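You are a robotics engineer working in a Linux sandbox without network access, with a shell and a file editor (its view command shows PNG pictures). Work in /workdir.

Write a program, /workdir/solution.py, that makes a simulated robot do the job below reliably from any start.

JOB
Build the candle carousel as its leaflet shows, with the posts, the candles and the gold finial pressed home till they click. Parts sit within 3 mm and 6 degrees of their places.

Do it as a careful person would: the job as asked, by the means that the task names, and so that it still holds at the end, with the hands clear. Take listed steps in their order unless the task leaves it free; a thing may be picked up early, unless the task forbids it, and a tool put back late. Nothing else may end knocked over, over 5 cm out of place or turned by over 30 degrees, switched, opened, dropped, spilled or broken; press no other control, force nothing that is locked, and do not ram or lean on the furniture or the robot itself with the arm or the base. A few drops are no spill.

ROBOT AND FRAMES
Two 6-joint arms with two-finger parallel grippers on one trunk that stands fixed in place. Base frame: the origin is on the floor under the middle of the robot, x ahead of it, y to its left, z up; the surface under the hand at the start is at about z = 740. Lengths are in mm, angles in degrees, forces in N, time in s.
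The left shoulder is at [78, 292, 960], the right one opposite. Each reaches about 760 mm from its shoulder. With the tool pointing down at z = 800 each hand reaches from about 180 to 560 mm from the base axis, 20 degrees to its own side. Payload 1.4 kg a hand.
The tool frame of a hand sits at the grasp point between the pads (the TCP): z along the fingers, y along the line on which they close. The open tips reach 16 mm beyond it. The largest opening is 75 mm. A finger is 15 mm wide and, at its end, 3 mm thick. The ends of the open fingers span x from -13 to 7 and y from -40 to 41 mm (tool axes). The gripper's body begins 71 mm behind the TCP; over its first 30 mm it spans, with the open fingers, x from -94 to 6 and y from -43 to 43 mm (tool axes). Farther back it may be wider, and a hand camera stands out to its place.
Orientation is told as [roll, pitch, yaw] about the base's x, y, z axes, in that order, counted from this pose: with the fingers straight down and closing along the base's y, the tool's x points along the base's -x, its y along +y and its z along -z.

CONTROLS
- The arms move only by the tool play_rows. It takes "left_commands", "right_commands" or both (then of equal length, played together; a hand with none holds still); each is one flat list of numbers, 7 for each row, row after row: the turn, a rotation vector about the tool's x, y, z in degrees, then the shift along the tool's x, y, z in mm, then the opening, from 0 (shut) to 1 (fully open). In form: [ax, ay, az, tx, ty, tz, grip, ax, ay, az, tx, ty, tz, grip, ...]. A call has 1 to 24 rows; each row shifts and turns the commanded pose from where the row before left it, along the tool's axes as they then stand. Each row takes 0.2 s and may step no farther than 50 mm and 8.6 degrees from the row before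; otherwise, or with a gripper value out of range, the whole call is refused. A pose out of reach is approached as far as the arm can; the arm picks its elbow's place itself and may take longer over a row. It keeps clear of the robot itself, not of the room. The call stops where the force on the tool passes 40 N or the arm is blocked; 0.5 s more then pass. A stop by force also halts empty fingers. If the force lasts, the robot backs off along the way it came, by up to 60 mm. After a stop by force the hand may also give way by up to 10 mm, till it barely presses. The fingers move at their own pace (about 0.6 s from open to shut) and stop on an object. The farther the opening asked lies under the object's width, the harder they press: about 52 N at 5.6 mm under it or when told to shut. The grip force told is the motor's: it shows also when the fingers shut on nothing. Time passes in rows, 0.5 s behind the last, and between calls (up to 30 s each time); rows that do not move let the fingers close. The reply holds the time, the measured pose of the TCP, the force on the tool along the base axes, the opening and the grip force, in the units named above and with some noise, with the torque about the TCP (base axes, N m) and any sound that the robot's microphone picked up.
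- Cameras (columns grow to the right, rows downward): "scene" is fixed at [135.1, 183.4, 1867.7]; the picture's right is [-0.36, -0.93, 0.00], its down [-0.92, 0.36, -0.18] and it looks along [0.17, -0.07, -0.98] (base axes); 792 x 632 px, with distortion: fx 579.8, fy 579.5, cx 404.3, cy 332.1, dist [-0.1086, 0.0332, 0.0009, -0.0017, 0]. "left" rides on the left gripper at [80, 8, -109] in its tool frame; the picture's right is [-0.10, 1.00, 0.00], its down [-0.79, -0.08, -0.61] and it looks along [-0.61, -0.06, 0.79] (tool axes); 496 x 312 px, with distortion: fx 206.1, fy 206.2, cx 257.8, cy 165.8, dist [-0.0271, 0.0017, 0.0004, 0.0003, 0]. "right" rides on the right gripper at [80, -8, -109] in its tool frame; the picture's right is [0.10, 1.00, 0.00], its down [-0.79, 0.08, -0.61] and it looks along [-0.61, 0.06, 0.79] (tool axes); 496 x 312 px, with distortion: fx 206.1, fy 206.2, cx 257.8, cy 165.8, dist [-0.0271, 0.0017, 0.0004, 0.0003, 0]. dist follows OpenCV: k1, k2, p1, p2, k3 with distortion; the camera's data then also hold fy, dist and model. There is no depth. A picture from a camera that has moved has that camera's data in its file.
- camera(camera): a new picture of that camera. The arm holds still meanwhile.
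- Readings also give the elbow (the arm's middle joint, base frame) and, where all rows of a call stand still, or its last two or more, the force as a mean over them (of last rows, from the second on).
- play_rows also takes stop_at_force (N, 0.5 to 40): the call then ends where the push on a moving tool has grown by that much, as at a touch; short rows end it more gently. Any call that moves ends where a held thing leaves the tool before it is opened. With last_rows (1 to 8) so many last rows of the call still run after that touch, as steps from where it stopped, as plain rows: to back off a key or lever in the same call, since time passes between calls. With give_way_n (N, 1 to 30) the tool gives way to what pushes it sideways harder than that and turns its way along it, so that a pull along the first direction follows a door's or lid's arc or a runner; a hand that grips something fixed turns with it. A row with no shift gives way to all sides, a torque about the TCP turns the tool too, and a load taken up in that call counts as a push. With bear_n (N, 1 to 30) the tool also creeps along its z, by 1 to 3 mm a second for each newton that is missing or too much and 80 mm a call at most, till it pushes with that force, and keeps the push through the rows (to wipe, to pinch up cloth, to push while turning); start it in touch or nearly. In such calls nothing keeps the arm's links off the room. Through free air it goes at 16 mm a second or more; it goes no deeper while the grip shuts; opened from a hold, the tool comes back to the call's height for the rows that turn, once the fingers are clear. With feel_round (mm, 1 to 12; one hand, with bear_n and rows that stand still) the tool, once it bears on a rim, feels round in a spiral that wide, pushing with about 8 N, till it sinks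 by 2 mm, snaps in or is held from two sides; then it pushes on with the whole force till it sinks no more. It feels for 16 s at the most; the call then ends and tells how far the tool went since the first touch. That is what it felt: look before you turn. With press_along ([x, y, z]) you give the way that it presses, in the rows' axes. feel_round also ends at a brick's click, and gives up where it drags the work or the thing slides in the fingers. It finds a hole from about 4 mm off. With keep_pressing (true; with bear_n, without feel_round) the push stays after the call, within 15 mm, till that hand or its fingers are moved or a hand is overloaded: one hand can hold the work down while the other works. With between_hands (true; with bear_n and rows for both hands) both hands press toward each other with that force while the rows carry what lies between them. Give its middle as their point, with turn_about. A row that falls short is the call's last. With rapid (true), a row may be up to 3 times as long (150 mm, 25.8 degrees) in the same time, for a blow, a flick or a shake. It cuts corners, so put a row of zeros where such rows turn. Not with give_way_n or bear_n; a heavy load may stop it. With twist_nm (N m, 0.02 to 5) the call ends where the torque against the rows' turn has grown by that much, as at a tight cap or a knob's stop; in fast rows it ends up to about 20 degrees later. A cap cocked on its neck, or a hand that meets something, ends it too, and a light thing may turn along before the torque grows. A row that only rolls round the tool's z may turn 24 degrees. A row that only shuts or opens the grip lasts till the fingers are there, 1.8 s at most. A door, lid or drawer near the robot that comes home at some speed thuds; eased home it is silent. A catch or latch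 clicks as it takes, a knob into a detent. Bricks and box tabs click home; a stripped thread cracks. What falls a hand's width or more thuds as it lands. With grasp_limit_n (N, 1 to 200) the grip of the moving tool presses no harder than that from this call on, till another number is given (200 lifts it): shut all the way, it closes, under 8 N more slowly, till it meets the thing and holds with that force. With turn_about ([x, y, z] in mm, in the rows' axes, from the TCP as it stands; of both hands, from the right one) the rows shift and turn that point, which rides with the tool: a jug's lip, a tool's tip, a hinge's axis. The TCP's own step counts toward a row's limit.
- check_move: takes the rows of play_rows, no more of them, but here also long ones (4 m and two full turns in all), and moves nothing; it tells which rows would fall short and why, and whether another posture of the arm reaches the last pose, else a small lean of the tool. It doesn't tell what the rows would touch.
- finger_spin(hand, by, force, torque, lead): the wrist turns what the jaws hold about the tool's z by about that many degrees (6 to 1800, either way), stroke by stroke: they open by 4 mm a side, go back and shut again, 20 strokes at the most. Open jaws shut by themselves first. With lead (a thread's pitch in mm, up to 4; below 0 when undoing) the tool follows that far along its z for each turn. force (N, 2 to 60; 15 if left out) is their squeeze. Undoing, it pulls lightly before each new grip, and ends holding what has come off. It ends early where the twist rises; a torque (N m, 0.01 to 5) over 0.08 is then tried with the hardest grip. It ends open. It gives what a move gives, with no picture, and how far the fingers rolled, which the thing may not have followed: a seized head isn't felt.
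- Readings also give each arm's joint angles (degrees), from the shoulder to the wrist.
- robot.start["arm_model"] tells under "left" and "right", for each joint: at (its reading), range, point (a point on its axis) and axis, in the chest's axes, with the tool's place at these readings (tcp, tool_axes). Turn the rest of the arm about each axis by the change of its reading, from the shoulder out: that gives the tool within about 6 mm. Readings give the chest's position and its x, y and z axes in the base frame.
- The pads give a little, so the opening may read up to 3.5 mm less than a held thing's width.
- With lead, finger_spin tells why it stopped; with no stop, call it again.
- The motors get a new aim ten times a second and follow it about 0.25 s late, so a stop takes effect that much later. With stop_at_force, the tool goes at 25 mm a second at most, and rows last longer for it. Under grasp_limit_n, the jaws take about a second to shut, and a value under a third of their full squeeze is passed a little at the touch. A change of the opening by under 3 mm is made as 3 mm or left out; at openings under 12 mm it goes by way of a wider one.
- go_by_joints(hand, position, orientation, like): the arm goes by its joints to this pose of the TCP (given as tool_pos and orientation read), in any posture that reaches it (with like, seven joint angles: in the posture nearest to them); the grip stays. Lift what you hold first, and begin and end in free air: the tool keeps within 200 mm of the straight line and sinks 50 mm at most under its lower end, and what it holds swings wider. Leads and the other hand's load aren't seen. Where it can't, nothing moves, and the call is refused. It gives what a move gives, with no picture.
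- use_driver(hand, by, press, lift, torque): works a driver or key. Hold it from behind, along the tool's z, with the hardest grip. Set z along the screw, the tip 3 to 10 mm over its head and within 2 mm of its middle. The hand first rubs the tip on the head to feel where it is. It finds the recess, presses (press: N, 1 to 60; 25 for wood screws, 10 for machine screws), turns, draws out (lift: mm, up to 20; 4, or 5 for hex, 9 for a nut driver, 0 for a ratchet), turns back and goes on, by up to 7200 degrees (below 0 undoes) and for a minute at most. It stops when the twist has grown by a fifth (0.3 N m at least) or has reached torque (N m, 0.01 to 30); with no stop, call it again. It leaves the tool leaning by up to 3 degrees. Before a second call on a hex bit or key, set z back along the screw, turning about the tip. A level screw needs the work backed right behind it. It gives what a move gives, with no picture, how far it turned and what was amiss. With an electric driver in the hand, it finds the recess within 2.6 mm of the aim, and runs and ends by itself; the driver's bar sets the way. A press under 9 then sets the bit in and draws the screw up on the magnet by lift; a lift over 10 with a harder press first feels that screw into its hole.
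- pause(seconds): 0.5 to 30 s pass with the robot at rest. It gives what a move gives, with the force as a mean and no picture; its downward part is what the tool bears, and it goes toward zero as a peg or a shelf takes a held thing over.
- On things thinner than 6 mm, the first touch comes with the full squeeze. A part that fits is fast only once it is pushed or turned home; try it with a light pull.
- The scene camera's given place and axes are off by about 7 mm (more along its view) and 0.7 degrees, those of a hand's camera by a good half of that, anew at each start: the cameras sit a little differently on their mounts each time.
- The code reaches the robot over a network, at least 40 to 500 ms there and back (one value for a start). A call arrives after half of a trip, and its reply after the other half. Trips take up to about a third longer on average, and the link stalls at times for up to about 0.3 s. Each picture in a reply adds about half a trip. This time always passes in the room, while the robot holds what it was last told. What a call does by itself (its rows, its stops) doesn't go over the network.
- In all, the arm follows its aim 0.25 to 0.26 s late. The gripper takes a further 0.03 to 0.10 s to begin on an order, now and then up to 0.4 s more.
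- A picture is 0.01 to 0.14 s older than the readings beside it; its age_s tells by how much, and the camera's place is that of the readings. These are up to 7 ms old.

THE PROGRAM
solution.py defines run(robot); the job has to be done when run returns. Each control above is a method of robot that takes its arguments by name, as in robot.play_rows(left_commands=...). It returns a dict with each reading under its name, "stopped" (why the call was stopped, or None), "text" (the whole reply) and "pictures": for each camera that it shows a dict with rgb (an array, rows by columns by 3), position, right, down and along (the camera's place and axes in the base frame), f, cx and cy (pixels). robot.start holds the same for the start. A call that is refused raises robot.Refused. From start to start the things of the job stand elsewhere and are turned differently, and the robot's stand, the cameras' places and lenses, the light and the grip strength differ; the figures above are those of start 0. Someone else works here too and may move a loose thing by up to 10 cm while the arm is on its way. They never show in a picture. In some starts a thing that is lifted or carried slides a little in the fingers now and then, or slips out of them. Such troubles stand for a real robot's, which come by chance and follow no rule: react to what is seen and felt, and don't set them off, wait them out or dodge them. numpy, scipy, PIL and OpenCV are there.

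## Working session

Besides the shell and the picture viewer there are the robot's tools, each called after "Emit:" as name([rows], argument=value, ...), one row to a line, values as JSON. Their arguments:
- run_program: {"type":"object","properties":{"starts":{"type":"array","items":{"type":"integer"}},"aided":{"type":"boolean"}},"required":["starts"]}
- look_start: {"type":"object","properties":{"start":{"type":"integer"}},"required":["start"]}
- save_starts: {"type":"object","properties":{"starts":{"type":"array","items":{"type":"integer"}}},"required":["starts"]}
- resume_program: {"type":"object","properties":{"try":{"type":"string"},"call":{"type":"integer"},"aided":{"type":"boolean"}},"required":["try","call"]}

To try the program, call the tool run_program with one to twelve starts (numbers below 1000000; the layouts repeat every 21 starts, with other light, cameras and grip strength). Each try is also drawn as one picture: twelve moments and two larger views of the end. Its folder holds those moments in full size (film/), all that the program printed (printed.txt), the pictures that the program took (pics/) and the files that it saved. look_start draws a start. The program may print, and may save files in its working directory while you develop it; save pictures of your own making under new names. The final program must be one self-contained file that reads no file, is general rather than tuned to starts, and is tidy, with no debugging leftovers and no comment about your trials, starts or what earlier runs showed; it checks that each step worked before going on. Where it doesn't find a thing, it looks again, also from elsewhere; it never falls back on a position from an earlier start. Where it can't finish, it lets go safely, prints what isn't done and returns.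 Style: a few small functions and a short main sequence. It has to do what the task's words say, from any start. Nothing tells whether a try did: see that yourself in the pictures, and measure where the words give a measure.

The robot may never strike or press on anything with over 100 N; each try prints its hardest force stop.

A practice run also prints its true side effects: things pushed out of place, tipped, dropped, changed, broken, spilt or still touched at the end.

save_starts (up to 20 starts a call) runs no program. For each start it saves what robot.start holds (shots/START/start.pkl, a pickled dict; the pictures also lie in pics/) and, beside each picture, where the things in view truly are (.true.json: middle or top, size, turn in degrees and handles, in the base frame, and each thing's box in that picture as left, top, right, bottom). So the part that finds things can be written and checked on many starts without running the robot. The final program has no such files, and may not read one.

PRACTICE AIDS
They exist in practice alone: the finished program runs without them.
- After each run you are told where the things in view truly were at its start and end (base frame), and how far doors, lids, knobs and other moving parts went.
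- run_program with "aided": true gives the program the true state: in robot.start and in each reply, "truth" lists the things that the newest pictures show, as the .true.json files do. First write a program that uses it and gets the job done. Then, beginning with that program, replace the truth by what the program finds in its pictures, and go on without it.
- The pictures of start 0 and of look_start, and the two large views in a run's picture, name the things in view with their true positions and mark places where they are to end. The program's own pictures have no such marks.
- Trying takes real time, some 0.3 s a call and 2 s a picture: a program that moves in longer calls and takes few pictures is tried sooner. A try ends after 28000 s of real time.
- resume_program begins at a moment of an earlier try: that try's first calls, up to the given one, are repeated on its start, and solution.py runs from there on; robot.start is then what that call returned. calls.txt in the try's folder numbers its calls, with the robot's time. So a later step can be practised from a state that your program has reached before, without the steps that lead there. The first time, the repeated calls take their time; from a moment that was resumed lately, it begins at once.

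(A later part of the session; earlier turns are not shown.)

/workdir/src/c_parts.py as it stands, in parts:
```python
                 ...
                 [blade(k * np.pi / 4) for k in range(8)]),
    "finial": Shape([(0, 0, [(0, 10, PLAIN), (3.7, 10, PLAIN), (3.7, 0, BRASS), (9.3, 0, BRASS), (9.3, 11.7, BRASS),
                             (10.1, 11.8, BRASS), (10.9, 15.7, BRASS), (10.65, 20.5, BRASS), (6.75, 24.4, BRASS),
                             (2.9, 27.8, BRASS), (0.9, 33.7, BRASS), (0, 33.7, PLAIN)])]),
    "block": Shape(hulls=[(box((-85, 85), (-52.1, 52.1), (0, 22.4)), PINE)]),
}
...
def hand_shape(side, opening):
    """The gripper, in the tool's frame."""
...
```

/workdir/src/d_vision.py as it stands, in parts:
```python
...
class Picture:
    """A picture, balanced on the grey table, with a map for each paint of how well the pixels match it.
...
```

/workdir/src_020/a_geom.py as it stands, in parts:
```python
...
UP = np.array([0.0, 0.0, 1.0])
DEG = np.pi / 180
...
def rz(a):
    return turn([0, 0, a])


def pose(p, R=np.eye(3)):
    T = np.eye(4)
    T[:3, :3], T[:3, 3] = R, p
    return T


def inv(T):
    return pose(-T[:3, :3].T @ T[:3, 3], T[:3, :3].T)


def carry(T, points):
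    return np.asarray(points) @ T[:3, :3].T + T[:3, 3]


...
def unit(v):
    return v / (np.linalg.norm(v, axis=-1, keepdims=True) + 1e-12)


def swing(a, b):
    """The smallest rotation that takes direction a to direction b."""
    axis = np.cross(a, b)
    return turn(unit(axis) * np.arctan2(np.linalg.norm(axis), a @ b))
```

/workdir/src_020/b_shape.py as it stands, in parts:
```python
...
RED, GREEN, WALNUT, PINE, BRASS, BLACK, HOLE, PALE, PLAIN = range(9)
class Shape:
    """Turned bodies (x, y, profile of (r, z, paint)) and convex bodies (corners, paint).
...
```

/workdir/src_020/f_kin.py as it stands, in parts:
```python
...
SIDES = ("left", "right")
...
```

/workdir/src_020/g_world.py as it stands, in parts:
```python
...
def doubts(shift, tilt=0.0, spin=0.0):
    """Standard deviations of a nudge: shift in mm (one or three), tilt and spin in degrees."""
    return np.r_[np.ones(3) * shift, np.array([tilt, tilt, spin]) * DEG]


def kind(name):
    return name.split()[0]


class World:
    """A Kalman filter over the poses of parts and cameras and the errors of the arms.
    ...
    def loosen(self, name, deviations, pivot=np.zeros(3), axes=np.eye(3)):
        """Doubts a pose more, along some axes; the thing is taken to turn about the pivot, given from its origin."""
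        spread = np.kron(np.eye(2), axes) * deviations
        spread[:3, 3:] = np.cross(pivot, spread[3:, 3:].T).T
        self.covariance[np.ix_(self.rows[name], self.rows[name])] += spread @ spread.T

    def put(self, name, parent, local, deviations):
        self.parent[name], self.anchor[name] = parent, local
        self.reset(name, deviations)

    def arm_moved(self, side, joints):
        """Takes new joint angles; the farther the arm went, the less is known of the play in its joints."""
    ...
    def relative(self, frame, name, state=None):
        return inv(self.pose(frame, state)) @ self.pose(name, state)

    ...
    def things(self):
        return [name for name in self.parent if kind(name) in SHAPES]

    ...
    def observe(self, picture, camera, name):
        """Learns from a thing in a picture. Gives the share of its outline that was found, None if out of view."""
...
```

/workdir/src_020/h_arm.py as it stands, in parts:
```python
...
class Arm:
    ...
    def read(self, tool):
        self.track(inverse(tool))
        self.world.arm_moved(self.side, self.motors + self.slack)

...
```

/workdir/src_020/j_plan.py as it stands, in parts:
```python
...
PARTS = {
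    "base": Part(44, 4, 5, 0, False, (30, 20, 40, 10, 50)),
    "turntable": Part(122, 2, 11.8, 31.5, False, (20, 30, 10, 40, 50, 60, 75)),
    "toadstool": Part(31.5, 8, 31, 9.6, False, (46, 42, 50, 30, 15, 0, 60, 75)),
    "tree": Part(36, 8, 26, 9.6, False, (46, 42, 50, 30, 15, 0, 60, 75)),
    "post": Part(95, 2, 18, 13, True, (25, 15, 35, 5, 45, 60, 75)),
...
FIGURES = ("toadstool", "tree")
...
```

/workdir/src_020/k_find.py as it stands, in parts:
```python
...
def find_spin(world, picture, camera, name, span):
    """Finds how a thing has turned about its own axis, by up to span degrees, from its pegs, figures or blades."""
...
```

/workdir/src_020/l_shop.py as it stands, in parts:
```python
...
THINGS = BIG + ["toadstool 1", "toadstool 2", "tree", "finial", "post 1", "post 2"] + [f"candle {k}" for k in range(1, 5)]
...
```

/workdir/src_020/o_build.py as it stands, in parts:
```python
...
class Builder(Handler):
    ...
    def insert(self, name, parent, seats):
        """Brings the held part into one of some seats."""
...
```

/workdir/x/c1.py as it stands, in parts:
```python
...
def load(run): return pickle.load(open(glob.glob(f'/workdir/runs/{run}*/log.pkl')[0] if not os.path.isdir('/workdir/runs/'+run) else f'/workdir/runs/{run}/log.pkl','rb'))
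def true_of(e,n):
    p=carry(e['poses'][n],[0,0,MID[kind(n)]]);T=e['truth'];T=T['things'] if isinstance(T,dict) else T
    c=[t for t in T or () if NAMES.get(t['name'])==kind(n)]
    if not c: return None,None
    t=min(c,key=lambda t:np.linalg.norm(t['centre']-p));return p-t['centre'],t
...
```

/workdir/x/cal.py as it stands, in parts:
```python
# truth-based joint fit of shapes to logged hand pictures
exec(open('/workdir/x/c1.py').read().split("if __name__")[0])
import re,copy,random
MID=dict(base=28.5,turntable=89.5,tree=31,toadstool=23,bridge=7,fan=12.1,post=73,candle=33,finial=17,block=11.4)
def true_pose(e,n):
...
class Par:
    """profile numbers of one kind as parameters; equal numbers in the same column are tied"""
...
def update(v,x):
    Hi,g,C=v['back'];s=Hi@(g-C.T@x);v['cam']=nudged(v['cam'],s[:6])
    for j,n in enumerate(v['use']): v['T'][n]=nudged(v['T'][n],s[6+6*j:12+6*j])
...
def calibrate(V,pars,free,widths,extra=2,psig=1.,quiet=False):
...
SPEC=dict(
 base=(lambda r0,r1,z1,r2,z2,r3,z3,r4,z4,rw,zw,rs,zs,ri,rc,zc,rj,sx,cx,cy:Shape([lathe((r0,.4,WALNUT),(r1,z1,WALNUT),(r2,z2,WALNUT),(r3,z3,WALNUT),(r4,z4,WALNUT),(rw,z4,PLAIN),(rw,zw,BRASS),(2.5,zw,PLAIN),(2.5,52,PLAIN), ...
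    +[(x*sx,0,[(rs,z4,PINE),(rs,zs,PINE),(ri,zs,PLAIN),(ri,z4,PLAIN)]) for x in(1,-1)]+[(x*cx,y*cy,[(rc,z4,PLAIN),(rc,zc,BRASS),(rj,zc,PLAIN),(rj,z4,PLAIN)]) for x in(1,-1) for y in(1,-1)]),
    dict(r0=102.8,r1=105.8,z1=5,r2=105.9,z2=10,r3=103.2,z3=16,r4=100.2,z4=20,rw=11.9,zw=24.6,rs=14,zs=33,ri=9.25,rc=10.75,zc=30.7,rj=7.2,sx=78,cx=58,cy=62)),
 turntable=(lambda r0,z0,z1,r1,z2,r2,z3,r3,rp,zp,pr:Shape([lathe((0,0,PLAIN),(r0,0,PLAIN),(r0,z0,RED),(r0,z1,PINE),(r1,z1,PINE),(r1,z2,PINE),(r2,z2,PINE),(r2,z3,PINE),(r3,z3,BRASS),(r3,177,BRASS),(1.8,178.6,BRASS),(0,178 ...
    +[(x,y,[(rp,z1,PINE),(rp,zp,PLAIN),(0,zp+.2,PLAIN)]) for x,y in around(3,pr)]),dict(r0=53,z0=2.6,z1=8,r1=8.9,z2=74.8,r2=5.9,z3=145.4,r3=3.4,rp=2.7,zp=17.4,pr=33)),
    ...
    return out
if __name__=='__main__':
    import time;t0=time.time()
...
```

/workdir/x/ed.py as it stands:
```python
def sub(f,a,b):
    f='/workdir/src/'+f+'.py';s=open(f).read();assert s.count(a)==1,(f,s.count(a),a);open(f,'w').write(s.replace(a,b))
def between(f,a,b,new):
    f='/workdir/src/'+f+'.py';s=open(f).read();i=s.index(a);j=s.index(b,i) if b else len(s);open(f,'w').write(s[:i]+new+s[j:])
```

View /workdir/v/s.png

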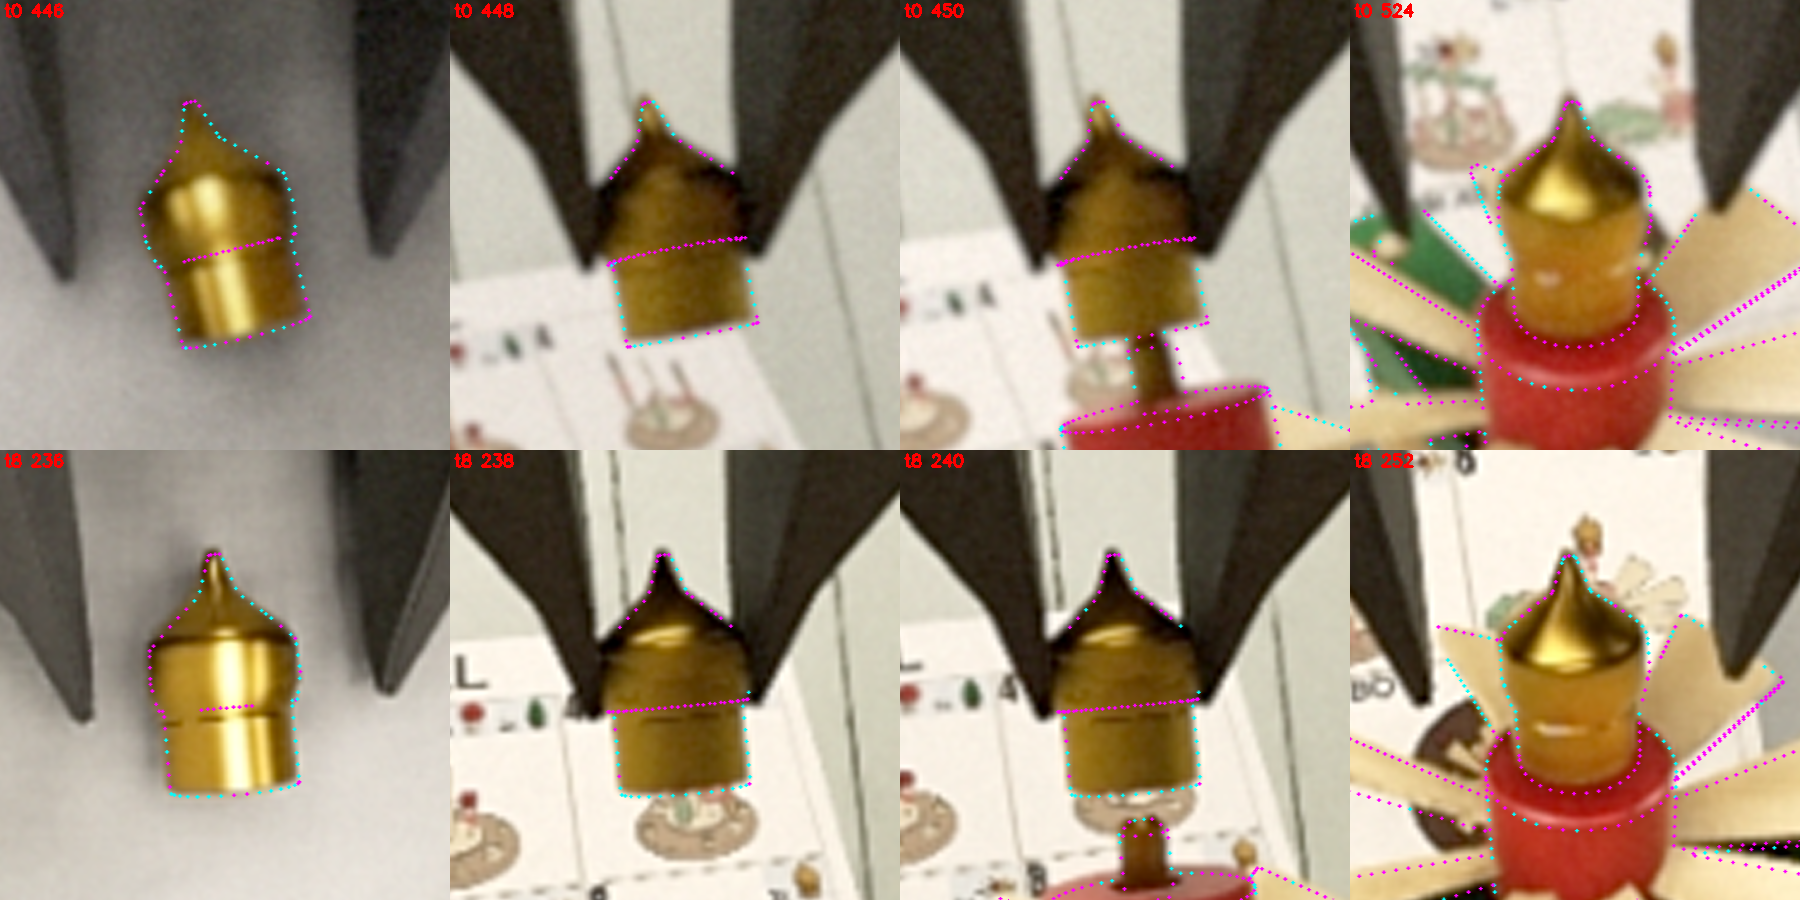

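```bash
cd /workdir && cat > x/cal3.py <<'EOF'
__name__='x'
exec(open('/workdir/x/cal.py').read())
V,P,_=pickle.load(open('/workdir/v/cal2.pkl','rb'));pars={k:Par(k,s) for k,s in SPEC.items()}
for k in pars: pars[k].P=P[k]
V=[v for v in V if 'finial' in v['use']];print(len(V))
new=dict(z0=0,r0=9.3,z1=9.8,r1=10.3,z2=13,r2=10.9,z3=17,r3=10.6,z4=20.5,r4=6.7,z5=24.4,r5=2.9,z6=27.8,r6=.9,z7=33.7)
pars['finial'].P=dict(new);pars['finial'].spec=(pars['finial'].spec[0],new)
calibrate(V,pars,[('finial',p) for p in 'z0 r0 r1 r2 r3 z4 r4 r5 r6 z7'.split()],(1,.8,.6,.5,.5),extra=0)
EOF
python3 x/cal3.py | grep finial
cat > x/replay.py <<'EOF'
# replay.py RUN first last : runs the logged looks again from the state before the first, with the present vision code
exec(open('/workdir/x/c1.py').read().split("if __name__")[0])
def log(*a): pass
def world_at(e):
    W=World.__new__(World);Wd,A,rest=pickle.loads(e['before']);vars(W).update(Wd);W.hands={s:hand_shape(s,round(A[s]['width']*4)/4) for s in SIDES};return W,A
def again(L,first,last,each=None):
    W,A=world_at(L[first])
    for i in range(first,last+1):
        e=L[i];O,A=world_at(e);W.hands=O.hands
        for s in SIDES: W.arm_moved(s,O.joints[s])
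        for n in W.things():
            if n not in O.parent: W.parent.pop(n)
        for n in O.things():
            if n not in W.parent or O.parent[n]!=W.parent[n] and O.parent[n] not in SIDES:
                W.put(n,O.parent[n],O.anchor[n],np.sqrt(np.diag(O.covariance)[O.rows[n]]));W.state[W.rows[n]]=O.state[O.rows[n]]
            elif O.parent[n]!=W.parent[n]:
                side,part=O.parent[n],PARTS[kind(n)];Lr,flat=W.relative(side,n),np.array([1,0,1]);R=swing(Lr[:3,2],unit(Lr[:3,2]*flat))@Lr[:3,:3]
                if n=='bridge': R=swing(R[:,0],unit(R[:,0]*flat))@R
                W.put(n,side,pose(carry(Lr,part.height*UP)*flat-part.height*R[:,2],R),doubts(0));W.loosen(n,np.r_[.7,.3,.7,np.array([.5,1.2,.5])*DEG],part.height*R[:,2])
        P=Picture(e['pic'],list(e['tints']));cam=e['side']+' camera';found={}
        if e['side']!='scene' and i<first+12: W.observe(P,cam,e['side'])
        for n in e.get('names') or [n for n in THINGS if n in W.parent]:
            found[n]=W.observe(P,cam,n)
            if n in e.get('spins',()) and find_spin(W,P,cam,n,e['spins'][n]): found[n]=W.observe(P,cam,n)
        if each: each(i,e,W,found)
    return W
def rel_err(e,W,n,ref):
    f=dict(e,poses={x:W.pose(x) for x in (n,ref)});a,b=true_of(f,n)[0],true_of(f,ref)[0]
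    if a is None or b is None: return None
    v=e['cam'][:3,2];return (a-b)@rz(np.arctan2(v[1],v[0]))
MID.update(base=28.5,turntable=89.3,tree=31,toadstool=23,bridge=7)
if __name__=='__main__':
    L=load(sys.argv[1]);E={}
    def each(i,e,W,found):
        for n in W.things():
            if W.parent[n] in SIDES and 'base' in found:
                ref='turntable' if kind(n) in FIGURES+('fan','finial') else 'base';r=rel_err(e,W,n,ref);o=true_of(e,n)[0],true_of(e,ref)[0]
                v=e['cam'][:3,2]
                if r is not None: E.setdefault((n,e['side']),[]).append(np.r_[r,(o[0]-o[1])@rz(np.arctan2(v[1],v[0])),found.get(n) or 0])
    again(L,int(sys.argv[2]),min(int(sys.argv[3]),len(L)-1),each)
    for k,v in E.items(): v=np.array(v);print(k,len(v),'new',np.median(v[:,:3],0).round(1),'first',v[0,:3].round(1),'old',np.median(v[:,3:6],0).round(1),'found %.2f %.2f'%(np.median(v[:,6]),v[:,6].min()))
EOF
(python3 x/replay.py 020_start4 3 130 > v/a.txt 2>&1; python3 x/replay.py 020_start6 3 110 >> v/a.txt 2>&1 &) & python3 x/replay.py 020_start8 3 260; sleep 20; cat v/a.txt
```

```text
finial 39 rms 0.26 found 0.71 z0=-0.20 r0=9.32 r1=10.50 r2=10.94 r3=10.64 z4=20.51~0.2 r4=6.73 r5=2.90 r6=0.91 z7=33.66
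('turntable', 'left') 8 new [  3.2  -9.6 -39.1] first [  6.4 -20.7 -37.4] old [-0.7  0.5 -2.1] found 0.26 0.14
('toadstool 2', 'left') 68 new [ -0.8  -1.4 -36.5] first [ -1.8  -1.1 -36.6] old [ 5.1 -0.5 -1.5] found 0.01 0.00
('toadstool 2', 'scene') 2 new [ -1.1  -0.1 -36.5] first [ -1.8  -0.5 -36.3] old [ 3.5 -2.1 -1.4] found 0.00 0.00
('toadstool 1', 'left') 35 new [ -2.3   1.  -36.4] first [ -1.7   1.1 -37.5] old [ 5.1 -0.5 -1.1] found 0.08 0.00
('toadstool 1', 'scene') 1 new [  0.7   4.8 -37.3] first [  0.7   4.8 -37.3] old [-0.1 -3.6 -2.5] found 0.00 0.00
('tree', 'left') 4 new [ -7.1   0.8 -35. ] first [ -7.2   0.5 -34.9] old [ 2.3  0.  -0.7] found 0.18 0.10
('post 2', 'left') 3 new [  3.6   0.3 -36.6] first [  2.8   0.3 -36.9] old [ 2.6 -0.3 -1.2] found 0.44 0.44
('post 1', 'left') 3 new [  2.    0.1 -31.8] first [  1.2  -0.5 -31.8] old [ 1.6 -0.6 -0.6] found 0.38 0.33
('candle 1', 'left') 6 new [  0.6   0.5 -27.9] first [  2.8   0.8 -29.9] old [ 1.   0.  -0.7] found 0.74 0.00
('candle 1', 'scene') 1 new [  1.5   1.8 -30.3] first [  1.5   1.8 -30.3] old [ 0.   0.1 -0.9] found 0.00 0.00
('candle 3', 'left') 4 new [  0.    0.3 -13.7] first [  0.3  -0.1 -21.1] old [-0.6  0.2  0.1] found 0.77 0.76
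('candle 2', 'left') 3 new [ 8.3 -0.1 -9.3] first [ 15.5  -0.2 -19.3] old [ 1.8  0.1 -0.4] found 0.86 0.69
('candle 4', 'left') 4 new [ -2.7  -0.8 -24.8] first [ -0.6  -1.2 -27.2] old [-0.3 -0.5 -0.3] found 0.77 0.61
('bridge', 'left') 8 new [  1.7   0.3 -37.3] first [  2.2   0.4 -65.5] old [ 0.5  0.5 -1.2] found 0.49 0.42
('fan', 'left') 6 new [ -1.    1.2 -41.3] first [ -2.1   0.6 -41.2] old [-4.5  0.5  1. ] found 0.09 0.08
('finial', 'left') 12 new [28.2  1.6 -1.6] first [30.6  1.8 -3.5] old [ 2.2 -0.4  0.1] found 0.51 0.44
('turntable', 'left') 4 new [  4.    0.5 -38.3] first [  3.3   0.3 -38.4] old [ 0.2  0.2 -1.4] found 0.28 0.26
('toadstool 2', 'right') 87 new [  2.1  -0.4 -29.5] first [  0.5  -0.4 -29.5] old [ 5.8  0.4 -1.8] found 0.14 0.00
('toadstool 2', 'scene') 3 new [  0.7   2.2 -29.5] first [  0.6   2.2 -29.3] old [ 0.1  4.4 -1.6] found 0.00 0.00
('toadstool 2', 'left') 18 new [  3.7   1.  -34.2] first [  1.3  -0.2 -34.7] old [ 5.8  0.2 -1.8] found 0.03 0.00
('turntable', 'left') 3 new [  3.    0.3 -39.2] first [  3.1   0.2 -39.5] old [-1.3  0.3 -1.2] found 0.16 0.10
('tree', 'left') 4 new [  1.9  -0.  -32. ] first [  0.9   0.4 -31.4] old [ 5.1 -0.1 -1.4] found 0.19 0.17
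('toadstool 2', 'left') 45 new [ 16.9   0.  -41.3] first [ 15.6   0.5 -42. ] old [ 6.4 -0.5 -2. ] found 0.00 0.00
('toadstool 2', 'scene') 1 new [ -8.4 -17.7 -41.3] first [ -8.4 -17.7 -41.3] old [-2.2 -6.2 -1.9] found 0.06 0.06
```

```bash
cd /workdir && python3 - <<'EOF'
import sys;sys.path.insert(0,'x')
from ed import *
between('c_parts','    "finial": Shape(','    "block": Shape','''    "finial": Shape([(0, 0, [(0, 10, PLAIN), (3.7, 10, PLAIN), (3.7, -0.2, BRASS), (9.3, -0.2, BRASS), (9.3, 9.8, BRASS),
                             (10.5, 13, BRASS), (10.95, 17, BRASS), (10.65, 20.5, BRASS), (6.75, 24.4, BRASS),
                             (2.9, 27.8, BRASS), (0.9, 33.7, BRASS), (0, 33.7, PLAIN)])]),
''')
s=open('x/replay.py').read()
s=s.replace("        for s in SIDES: W.arm_moved","        prev={n:W.relative(e['side'],n) for n in W.things()} if e['side']!='scene' else {}\n        for s in SIDES: W.arm_moved")
a=s.index("                side,part=O.parent[n]");b=s.index("                W.put(n,side,pose(carry")
s=s[:a]+"""                side,part=O.parent[n],PARTS[kind(n)];old=inv(L[i-1]['poses'][side])@L[i-1]['poses'][n];flat=np.array([1,0,1]);R=O.anchor[n][:3,:3]
                Lr=pose(carry(prev[n],part.height*UP)-carry(old,part.height*UP))@O.anchor[n]
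"""+s[b:]
s=s.replace("if W.parent[n] in SIDES and 'base' in found:","if W.parent[n] in SIDES and 'base' in found and e['side']!='scene':")
open('x/replay.py','w').write(s)
EOF
(python3 x/replay.py 020_start4 3 130 > v/a.txt 2>&1; python3 x/replay.py 020_start6 3 110 >> v/a.txt 2>&1 &) & python3 x/replay.py 020_start8 3 260; sleep 15; cat v/a.txt
```

```text
('turntable', 'left') 8 new [ 1.6 -9.9 -1.8] first [  3.5 -21.1  -1.8] old [-0.7  0.5 -2.1] found 0.66 0.61
('toadstool 2', 'left') 68 new [ 0.4 -0.4 -0.3] first [ 0.5 -0.1 -0.5] old [ 5.1 -0.5 -1.5] found 0.91 0.71
('toadstool 1', 'left') 35 new [ 0.4 -0.3  0.4] first [ 0.2 -0.  -0.7] old [ 5.1 -0.5 -1.1] found 0.71 0.56
('tree', 'left') 4 new [-0.7  0.   0.2] first [-0.7 -0.1  0.3] old [ 2.3  0.  -0.7] found 0.79 0.79
('post 2', 'left') 3 new [ 1.1  0.  -0.7] first [ 0.8  0.  -1. ] old [ 2.6 -0.3 -1.2] found 0.81 0.80
('post 1', 'left') 3 new [-0.3 -0.5 -0.7] first [-0.4 -1.2 -0.6] old [ 1.6 -0.6 -0.6] found 0.75 0.74
('candle 1', 'left') 6 new [-0.   0.3 -0.5] first [ 0.9  0.7 -0.7] old [ 1.   0.  -0.7] found 0.84 0.00
('candle 3', 'left') 4 new [-0.9  0.4 -0.1] first [-1.3  0.2 -0.6] old [-0.6  0.2  0.1] found 0.93 0.79
('candle 2', 'left') 3 new [ 1.6  0.  -0.5] first [ 1.6  0.  -1.4] old [ 1.8  0.1 -0.4] found 0.95 0.89
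('candle 4', 'left') 4 new [-0.6 -0.8 -0.9] first [-0.6 -1.2 -0.5] old [-0.3 -0.5 -0.3] found 0.95 0.92
('bridge', 'left') 8 new [ 0.9  0.4 -1.1] first [ 1.  -0.4 -1.6] old [ 0.5  0.5 -1.2] found 0.90 0.80
('fan', 'left') 6 new [-0.3  0.5 -0.4] first [-0.5 -0.1 -0.4] old [-4.5  0.5  1. ] found 0.82 0.81
('finial', 'left') 12 new [ 0.6 -0.2  0.2] first [ 0.4 -0.2 -0.3] old [ 2.2 -0.4  0.1] found 0.95 0.90
('turntable', 'left') 4 new [ 0.7  0.2 -2.1] first [ 0.6  0.  -2.2] old [ 0.2  0.2 -1.4] found 0.64 0.61
('toadstool 2', 'right') 87 new [ 0.2  0.5 -0.1] first [-0.3  0.4 -0.2] old [ 5.8  0.4 -1.8] found 0.81 0.67
('toadstool 2', 'left') 18 new [ 0.9  0.6 -0.3] first [ 0.9  0.6 -1. ] old [ 5.8  0.2 -1.8] found 0.82 0.54
('turntable', 'left') 3 new [-0.3  0.1 -2. ] first [ 0.1  0.1 -2.4] old [-1.3  0.3 -1.2] found 0.49 0.49
('tree', 'left') 4 new [ 0.6 -0.2 -0.1] first [0.5 0.2 0.4] old [ 5.1 -0.1 -1.4] found 0.62 0.58
('toadstool 2', 'left') 45 new [ 0.5 -0.5 -0.4] first [ 3.4 -0.1 -1.3] old [ 6.4 -0.5 -2. ] found 0.64 0.42
```

```bash
cd /workdir && cat > x/l.sh <<'EOF'
#!/bin/bash
# l.sh RUN [from [to]] : compact log (line numbers of the raw log)
sed -n "${2:-1},${3:-\$}p" runs/$1*/log.txt | sed 's/  */ /g; s/toadstool/toad/g; s/turntable/tt/g; s/\[ /[/g; s/candle /c/g; s/ \]/]/g' | grep -v "${X:-^ travel\|^ miss\|^ creep\|^ grasp\|^ width\|^ lifted}" | cut -c1-${W:-170}
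EOF
x/l.sh 020_start12 | head -60; python3 x/c1.py 020_start12 base,turntable 0 14
```

```text
 survey scene 0 NEW base 0.22, NEW block 0.69, NEW fan 0.84, NEW tt 0.56, NEW bridge 0.06, NEW toad 1 0.82, NEW toad 2 0.74, NEW tree 0.81, NEW finial 0.80, NEW post 1 0.
 survey scene 1 block 0.94, fan 0.90, tt 0.64, toad 1 1.00, toad 2 0.89, tree 0.86, finial 0.91, post 1 0.88, NEW base 0.56, NEW bridge 0.96, NEW post 2 0.25, NEW c1 0.03
 survey left 2 base 0.57, block 0.32, fan 0.11, tt 0.13, bridge 0.68, toad 1 0.05, toad 2 0.00, finial 0.22, RE block 0.59, RE fan 0.67, RE tt 0.56, RE toad 1 0.89, RE to
 survey right 3 base 0.55, block 0.14, fan 0.08, tt 0.11, bridge 1.00, toad 2 0.14, post 1 0.10, c2 0.28, c3 0.36, RE block 0.68, RE fan 0.65, RE tt 0.51, RE toad 2 0.36,
 survey scene 4 base 0.61, block 0.98, fan 0.89, tt 0.65, bridge 1.00, toad 1 0.12, toad 2 0.04, tree 0.83, finial 0.09, post 1 0.58, post 2 0.52, c1 0.78, c2 0.71, c3 0.
tt 110 left 20 t 60.1
 look 5 tt 0.07 0.0/0.0
TROUBLE the tt is not where it was
 survey left 6 base 0.44, tt 0.07, RE base 0.44, RE tt 0.68
 survey scene 7 base 0.51, block 0.96, fan 0.90, tt 0.12, bridge 1.00, toad 1 1.00, toad 2 0.92, tree 0.00, finial 0.09, post 1 0.60, post 2 0.56, c1 0.78, c2 0.71, c3 0.
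 survey scene 8 base 0.53, block 0.98, fan 0.90, tt 0.38, bridge 1.00, toad 1 1.00, toad 2 0.92, tree 0.00, finial 0.09, post 1 0.61, post 2 0.54, c1 0.79, c2 0.71, c3 0.
tt 109 left 30 t 89.6
 look 9 tt 0.79 7.4/7.4
 look 10 tt 0.81 1.7/0.3
 look 11 tt 0.72 0.4/0.4
 in hand [-0.07 0.74 0.4 -0.28 -0.31 0.45]
 look 12 base 0.43 0.0/0.0, tt 0.72 0.2/0.2
TROUBLE the base is not where it was
 survey left 13 base 0.62, block 0.90, fan 0.91, post 1 0.82, post 2 0.85, c1 0.96, c2 1.00, c3 1.00, c4 1.00, tt 0.70
 survey scene 14 base 0.46, block 0.96, fan 0.91, bridge 0.39, toad 1 1.00, toad 2 0.92, tree 0.93, finial 0.91, post 1 0.63, post 2 0.57, c1 0.79, c2 0.71, c3 0.61, c4 0
 look 15 base 0.46 5.6/4.6, tt 0.72 0.0/0.0
 hover [-0.22 -0.24 35.81] tilt 0.3 F [4. -1. -1.] t 130.4 
 look 16 base 0.43 0.0/0.0, tt 0.72 0.1/0.1
TROUBLE the base is not where it was
 survey left 17 base 0.58, block 0.91, fan 0.87, post 1 0.82, post 2 0.87, c1 0.96, c2 1.00, c3 1.00, c4 1.00, tt 0.73
 survey scene 18 base 0.46, block 0.96, fan 0.90, bridge 0.41, toad 1 1.00, toad 2 0.92, tree 0.93, finial 0.91, post 1 0.63, post 2 0.57, c1 0.79, c2 0.71, c3 0.61, c4 0
 look 19 tt 0.77 0.0/0.0
 look 20 tt 0.83 1.4/0.2
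 survey scene 21 base 0.54, block 0.97, fan 0.90, tt 0.11, bridge 0.84, toad 1 1.00, toad 2 0.92, tree 0.03, finial 0.21, post 1 0.58, post 2 0.53, c1 0.79, c2 0.71, c3 0
tt 106 left 40 t 149.8
 look 22 tt 0.86 0.4/0.1
 look 23 tt 0.82 0.6/0.1
 look 24 tt 0.76 0.8/0.8
 in hand [0.54 0.6 0.24 -0.54 -0.2 0.02]
 look 25 base 0.56 4.2/1.1, tt 0.78 0.1/0.1
 hover [-1.75 -1.15 35.] tilt 0.0 F [-0. 1. 1.] t 173.3 
 look 26 base 0.50 4.4/4.4, tt 0.79 0.1/0.1
 look 27 base 0.47 0.3/0.1, tt 0.76 0.0/0.0
 drop [-2.95 -0.38 28.59] tilt 0.9 F [-2. 1. 1.] t 180.2 
 sink [0.27 -0.52 23.59] tilt 0.2 F [1. -1. 2.] t 182.9 
 sink [0.87 -0.68 -1.84] tilt 0.1 F [1. 1. 1.] t 186.2 
 look 28 base 0.37 0.0/0.0, tt 0.77 0.1/0.1
TROUBLE the base is not where it was
 survey left 29 base 0.50, block 0.88, fan 0.91, post 1 0.90, post 2 0.87, c1 0.97, c2 1.00, c3 1.00, c4 1.00, tt 0.77
 survey scene 30 base 0.46, block 0.93, fan 0.91, bridge 0.53, toad 1 1.00, toad 2 0.92, tree 0.93, finial 0.91, post 1 0.59, post 2 0.57, c1 0.79, c2 0.71, c3 0.61, c4 0
 look 31 base 0.60 2.4/0.6, tt 0.77 0.0/0.0
 hover [0.26 -0.45 36.45] tilt 0.2 F [0. 0. 2.] t 197.4 
 look 32 base 0.51 1.3/0.7, tt 0.79 0.0/0.0
 look 33 base 0.49 0.2/0.1, tt 0.77 0.0/0.0
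 drop [-2.06 0.43 26.83] tilt 0.8 F [-1. 1. -0.] t 202.4 
 sink [-0.65 0.13 23.58] tilt 0.2 F [2. -1. -0.] t 204.8 
 sink [-0.38 0.48 -2.59] tilt 0.1 F [1. -0. 2.] t 208.1 
 look 34 base 0.37 0.0/0.0, tt 0.77 0.0/0.0
TROUBLE the base is not where it was
 survey left 35 base 0.47, block 0.94, fan 0.91, post 1 0.96, post 2 0.86, c1 0.97, c2 1.00, c3 1.00, c4 1.00, tt 0.77
 survey scene 36 base 0.48, block 0.95, fan 0.91, bridge 0.52, toad 1 1.00, toad 2 0.92, tree 0.93, finial 0.91, post 1 0.61, post 2 0.53, c1 0.79, c2 0.71, c3 0.61, c4 0
 look 37 base 0.62 0.5/0.2, tt 0.77 0.0/0.0
 hover [0.26 -0.37 36.81] tilt 0.4 F [-1. 1. 1.] t 220.1 
 look 38 base 0.51 1.3/0.2, tt 0.76 0.0/0.0
 look 39 base 0.51 0.2/0.1, tt 0.75 0.0/0.0
0 turn [-3.5  5.4  0.3] [555.0, 373.0, 829.0] y95 t0
1 base [-1.4 -2.1 -0.1] [460.0, 135.0, 768.0] y-83 t0 | turn [ 2.6 -1.4  0.2] [555.0, 373.0, 829.0] y95 t0
2 base [-0.6  2.7 -0.2] [460.0, 135.0, 768.0] y-83 t0 | turn [-27.2   5.2   0.3] [555.0, 373.0, 829.0] y95 t0
3 base [ 0.1  0.  -0.5] [460.0, 135.0, 768.0] y-83 t0 | turn [ 4.3 -3.   0.3] [555.0, 373.0, 829.0] y95 t0
4 base [ 0.1 -1.2 -0.2] [460.0, 135.0, 768.0] y-83 t0 | turn [5.9 0.1 0.3] [555.0, 373.0, 829.0] y95 t0
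5 base [-0.8 -0.9 -0.2] [460.0, 135.0, 768.0] y-83 t0 | turn [ 63.  -37.4   0.3] [493.0, 400.0, 829.0] y92 t0
6 base [ 10.5 -15.6  -0.1] [460.0, 135.0, 768.0] y-83 t0 | turn [-14.5 -11.8   0.3] [493.0, 400.0, 829.0] y92 t0
7 base [-0.  -0.6 -0. ] [460.0, 135.0, 768.0] y-83 t0 | turn [ -9.8 -15.6   0.3] [493.0, 400.0, 829.0] y92 t0
8 base [-0.2 -0.9  0. ] [460.0, 135.0, 768.0] y-83 t0 | turn [ -9.8 -15.8   0.3] [493.0, 400.0, 829.0] y92 t0
9 base [-1.7 -0.5  0. ] [460.0, 135.0, 768.0] y-83 t0 | turn [-13.6   5.4   0.1] [493.0, 400.0, 829.0] y92 t0
10 base [-1.9 -0.3  0. ] [460.0, 135.0, 768.0] y-83 t0 | turn [-13.    6.9   0.1] [493.0, 400.0, 829.0] y92 t0
11 base [-1.9 -0.3  0. ] [460.0, 135.0, 768.0] y-83 t0 | turn [-14.    6.1   0.2] [490.0, 400.0, 866.0] y92 t1
12 base [-1.1 -1.6  0. ] [460.0, 135.0, 768.0] y-83 t0 | turn [-1.1 -4.3 -1.5] [458.0, 139.0, 906.0] y47 t1
13 base [-5.5 -7.2  0. ] [460.0, 135.0, 768.0] y-83 t0 | turn [-3.7 -6.4 -3. ] [456.0, 140.0, 944.0] y47 t2
14 base [ 0.1 -3.2  0. ] [460.0, 135.0, 768.0] y-83 t0 | turn [-1.9 -7.3 -3. ] [456.0, 140.0, 944.0] y47 t2
```

```bash
cd /workdir && python3 x/show.py 020_start12 1,2,3,12
```

```text
(no output)
```

View /workdir/v/s.png

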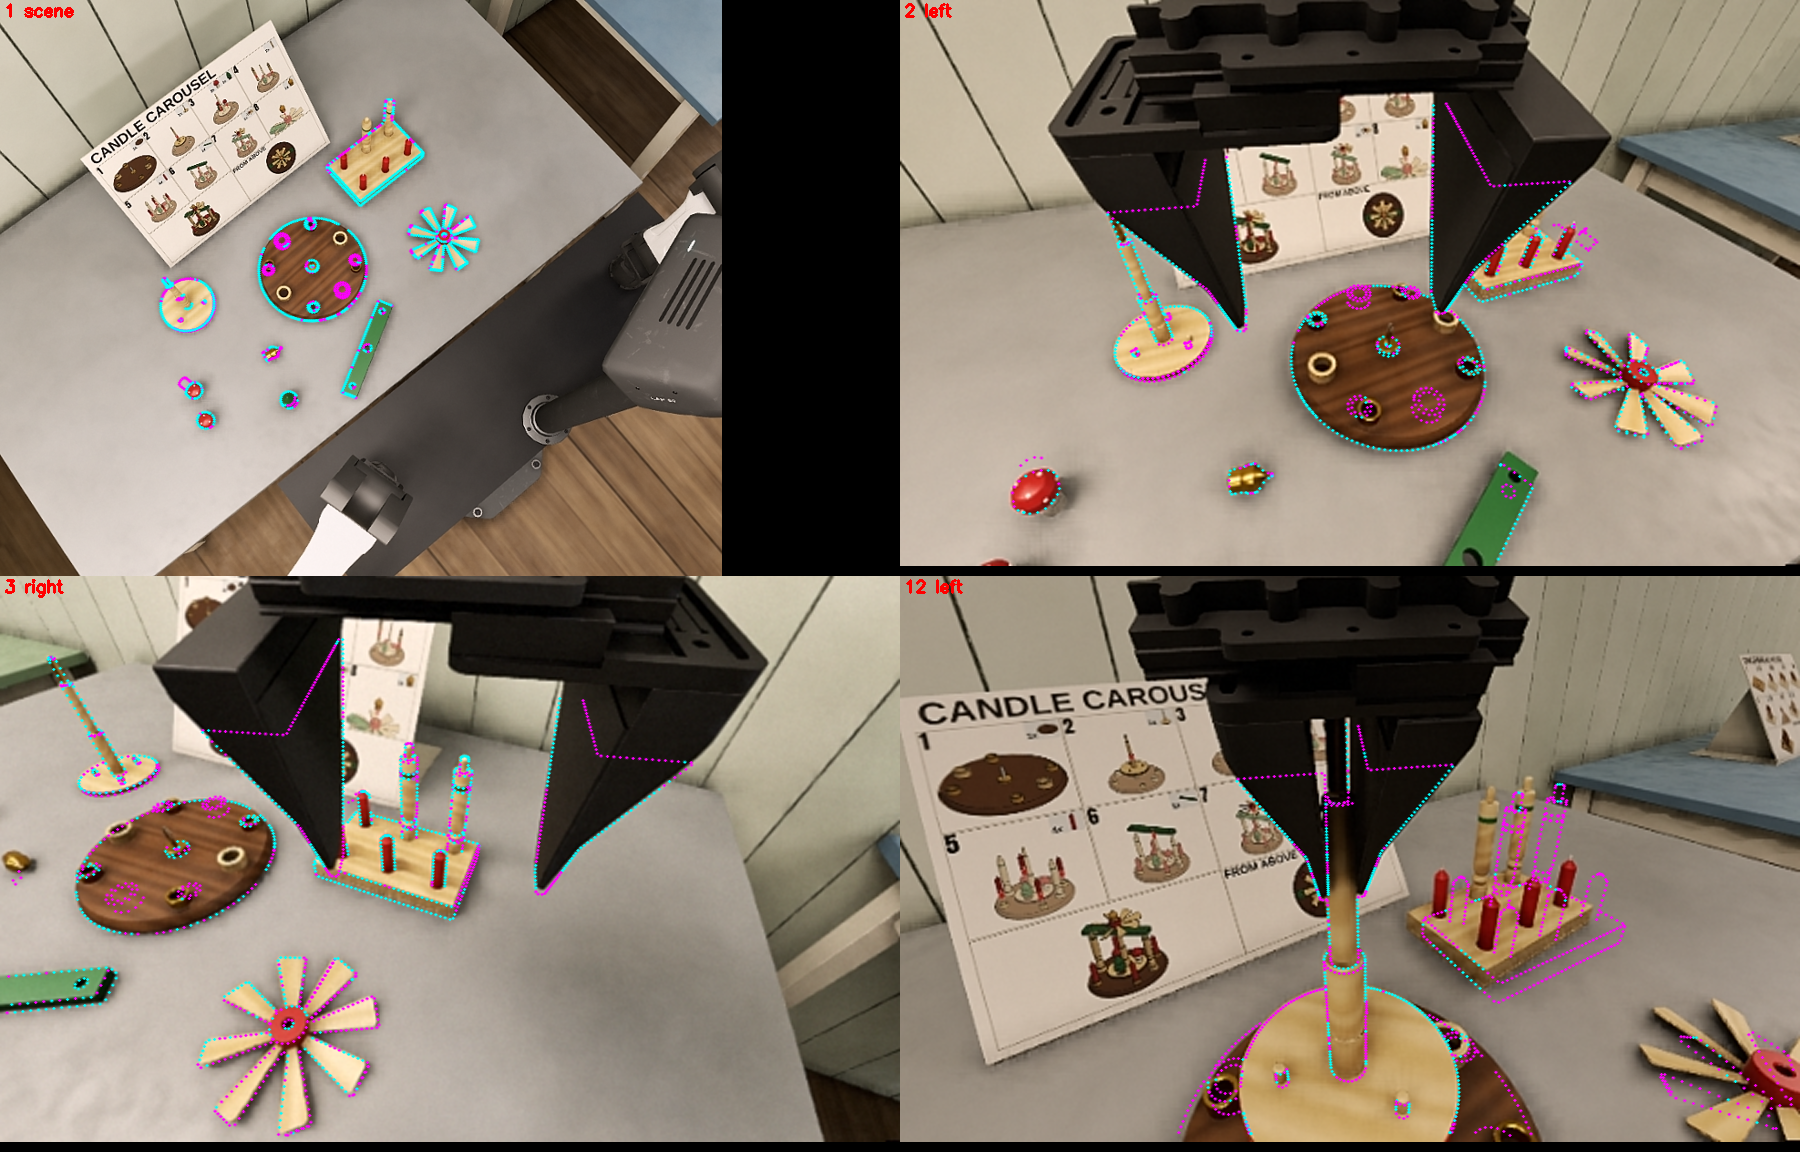

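```bash
cd /workdir && x/l.sh 020_start8 | sed -n 1,42p | cut -c1-140; python3 x/c1.py 020_start8 base,turntable 9 22 | cut -c1-150
```

```text
 survey scene 0 NEW base 0.81, NEW block 0.69, NEW fan 0.88, NEW tt 0.14, NEW bridge 0.85, NEW toad 1 0.84, NEW toad 2 0.69, NEW tree 0.00, 
 survey scene 1 base 0.91, block 0.92, fan 0.90, bridge 0.99, toad 1 0.89, toad 2 0.88, finial 0.90, NEW tt 0.51, NEW tree 0.72, NEW post 1 
 survey left 2 base 0.94, block 0.94, fan 0.91, tt 0.60, bridge 1.00, toad 1 0.66, toad 2 0.86, tree 0.86, NEW post 1 0.82, NEW post 2 0.78,
 survey right 3 base 0.90, block 0.98, fan 0.93, tt 0.55, bridge 1.00, toad 1 0.05, post 1 0.75, post 2 0.84, c1 0.94, c2 0.97, c3 1.00, RE 
 survey right 4 base 0.82, block 0.95, fan 0.92, tt 0.48, bridge 1.00, toad 1 0.97, toad 2 0.86, tree 0.77, finial 1.00, post 1 0.85, post 2
 survey scene 5 base 0.92, block 0.93, fan 0.86, tt 0.53, bridge 0.99, toad 1 0.83, toad 2 0.83, tree 0.81, finial 0.90, post 1 0.57, post 2
move base [0. -20. 0. 0. 0. 0.]
 look 6 base 0.92 3.3/0.5
 look 7 base 0.94 1.2/0.1
 dragged [-0.6 -1.52 1.12 0.1 0.17 -0.15] [-3.9, 1.7, -4.3] 5.6
 look 8 base 0.92 1.1/0.4
tt 110 left 20 t 89.0
 look 9 tt 0.68 2.7/0.5
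 look 10 tt 0.69 0.4/0.0
 look 11 tt 0.70 0.7/0.6
 in hand [-0.14 -0.26 0.63 0.18 -0.44 -0.06]
 look 12 base 0.85 0.5/0.0, tt 0.65 0.2/0.2
 hover [0.38 -0.26 36.92] tilt 0.3 F [3. -0. 0.] t 108.3 
 look 13 base 0.89 0.4/0.0, tt 0.64 0.1/0.1
 look 14 base 0.89 0.8/0.0, tt 0.64 0.1/0.1
 drop [1.37 -0.17 30.72] tilt 0.2 F [-2. 1. -1.] t 119.9 
 sink [-0.35 0.34 24.8] tilt 0.1 F [3. -1. -2.] t 122.4 
 sink [-0.82 0.67 -1.24] tilt 0.2 F [1. -1. 4.] t 125.8 
 look 15 base 0.91 1.2/0.0, tt 0.65 0.0/0.0
 in [-0.55 -0.23 -0.66] tilt 0.2 F [-4. 1. -2.] t 126.9 
 spin of tt 38 0.18 next 0.13
 look 16 base 0.83 0.7/0.0, tt 0.71 5.1/5.0
 seated tt [-0.01 -0.49 3.96 1.49 -0.72 2.92] clicked False True
TROUBLE the tt does not sit right
 survey left 17 base 0.85, block 0.96, tt 0.71, post 1 0.83, post 2 0.87, c1 1.00, c2 0.94, c3 0.94, c4 0.94
 survey scene 18 base 0.94, block 0.94, fan 0.86, tt 0.58, bridge 0.99, toad 1 0.89, toad 2 0.91, tree 0.00, finial 0.00, post 1 0.57, post 
 survey scene 19 base 0.94, block 0.92, fan 0.87, tt 0.57, bridge 0.99, toad 1 0.85, toad 2 0.91, tree 0.00, finial 0.00, post 1 0.57, post 
tt 109 left 30 t 139.1
 look 20 tt 0.73 2.1/1.1
 look 21 tt 0.61 0.5/0.0
 look 22 tt 0.73 2.0/2.0
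 in hand [0.28 0.26 1.84 -0.05 0.15 0.01]
 look 23 base 0.92 0.6/0.0, tt 0.67 0.7/0.6
 hover [-0.78 -0.85 37.32] tilt 0.4 F [3. -1. -0.] t 162.5 
 look 24 base 0.97 0.2/0.0, tt 0.70 0.3/0.3
 look 25 base 0.96 0.4/0.0, tt 0.71 0.2/0.2
 drop [-1.9 -0.62 27.96] tilt 0.5 F [-1. 0. -0.] t 189.9 
9 base [8.6 6.9 0.4] [497.0, 200.0, 768.0] y-81 t0 | turn [ 7.5  7.8 -0.1] [538.0, 420.0, 829.0] y12 t0
10 base [8.6 6.9 0.4] [497.0, 200.0, 768.0] y-81 t0 | turn [ 7.6  7.7 -0.1] [538.0, 420.0, 829.0] y12 t0
11 base [8.6 6.9 0.4] [497.0, 200.0, 768.0] y-81 t0 | turn [ 7.4  8.1 -0.7] [535.0, 419.0, 865.0] y12 t1
12 base [ 4.  10.3  0.4] [497.0, 200.0, 768.0] y-81 t0 | turn [ 3.5 10.8 -1.7] [494.0, 200.0, 909.0] y-18 t1
13 base [ 4.1 10.3  0.4] [497.0, 200.0, 768.0] y-81 t0 | turn [ 3.3 10.8 -1.5] [497.0, 199.0, 893.0] y-18 t0
14 base [ 4.1 10.3  0.4] [497.0, 200.0, 768.0] y-81 t0 | turn [ 3.4 10.4 -1.5] [498.0, 199.0, 892.0] y-18 t0
15 base [ 4.1 10.3  0.4] [497.0, 200.0, 768.0] y-81 t0 | turn [ 3.3 10.9 -1.8] [497.0, 199.0, 856.0] y-18 t1
16 base [ 4.  10.4  0.4] [497.0, 200.0, 768.0] y-81 t0 | turn [ 0.9 10.3  3.8] [497.0, 200.0, 855.0] y-18 t0
17 base [ 3.4 10.7  0.4] [497.0, 200.0, 768.0] y-81 t0 | turn [ 1.3 10.5  4.4] [497.0, 200.0, 855.0] y-18 t0
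18 base [5.8 9.7 0.4] [497.0, 200.0, 768.0] y-81 t0 | turn [2.3 9.2 4. ] [497.0, 200.0, 855.0] y-18 t0
19 base [5.8 9.7 0.4] [497.0, 200.0, 768.0] y-81 t0 | turn [2.5 9.2 3.9] [497.0, 200.0, 855.0] y-18 t0
20 base [ 1.3 11.2  0.5] [497.0, 200.0, 768.0] y-81 t0 | turn [-1.3  9.8  2.9] [497.0, 200.0, 855.0] y-18 t0
21 base [ 1.2 11.2  0.5] [497.0, 200.0, 768.0] y-81 t0 | turn [-1.4  9.8  2.9] [497.0, 200.0, 855.0] y-18 t0
22 base [ 1.3 11.2  0.4] [497.0, 200.0, 768.0] y-81 t0 | turn [-0.9 11.3 -0.2] [496.0, 199.0, 896.0] y-17 t0
```

```bash
cd /workdir && python3 x/show2.py 020_start8 9:turntable 11:turntable 15:turntable 16:turntable 17:turntable 20:turntable @020_start4 7:turntable 12:turntable
```

```text
(no output)
```

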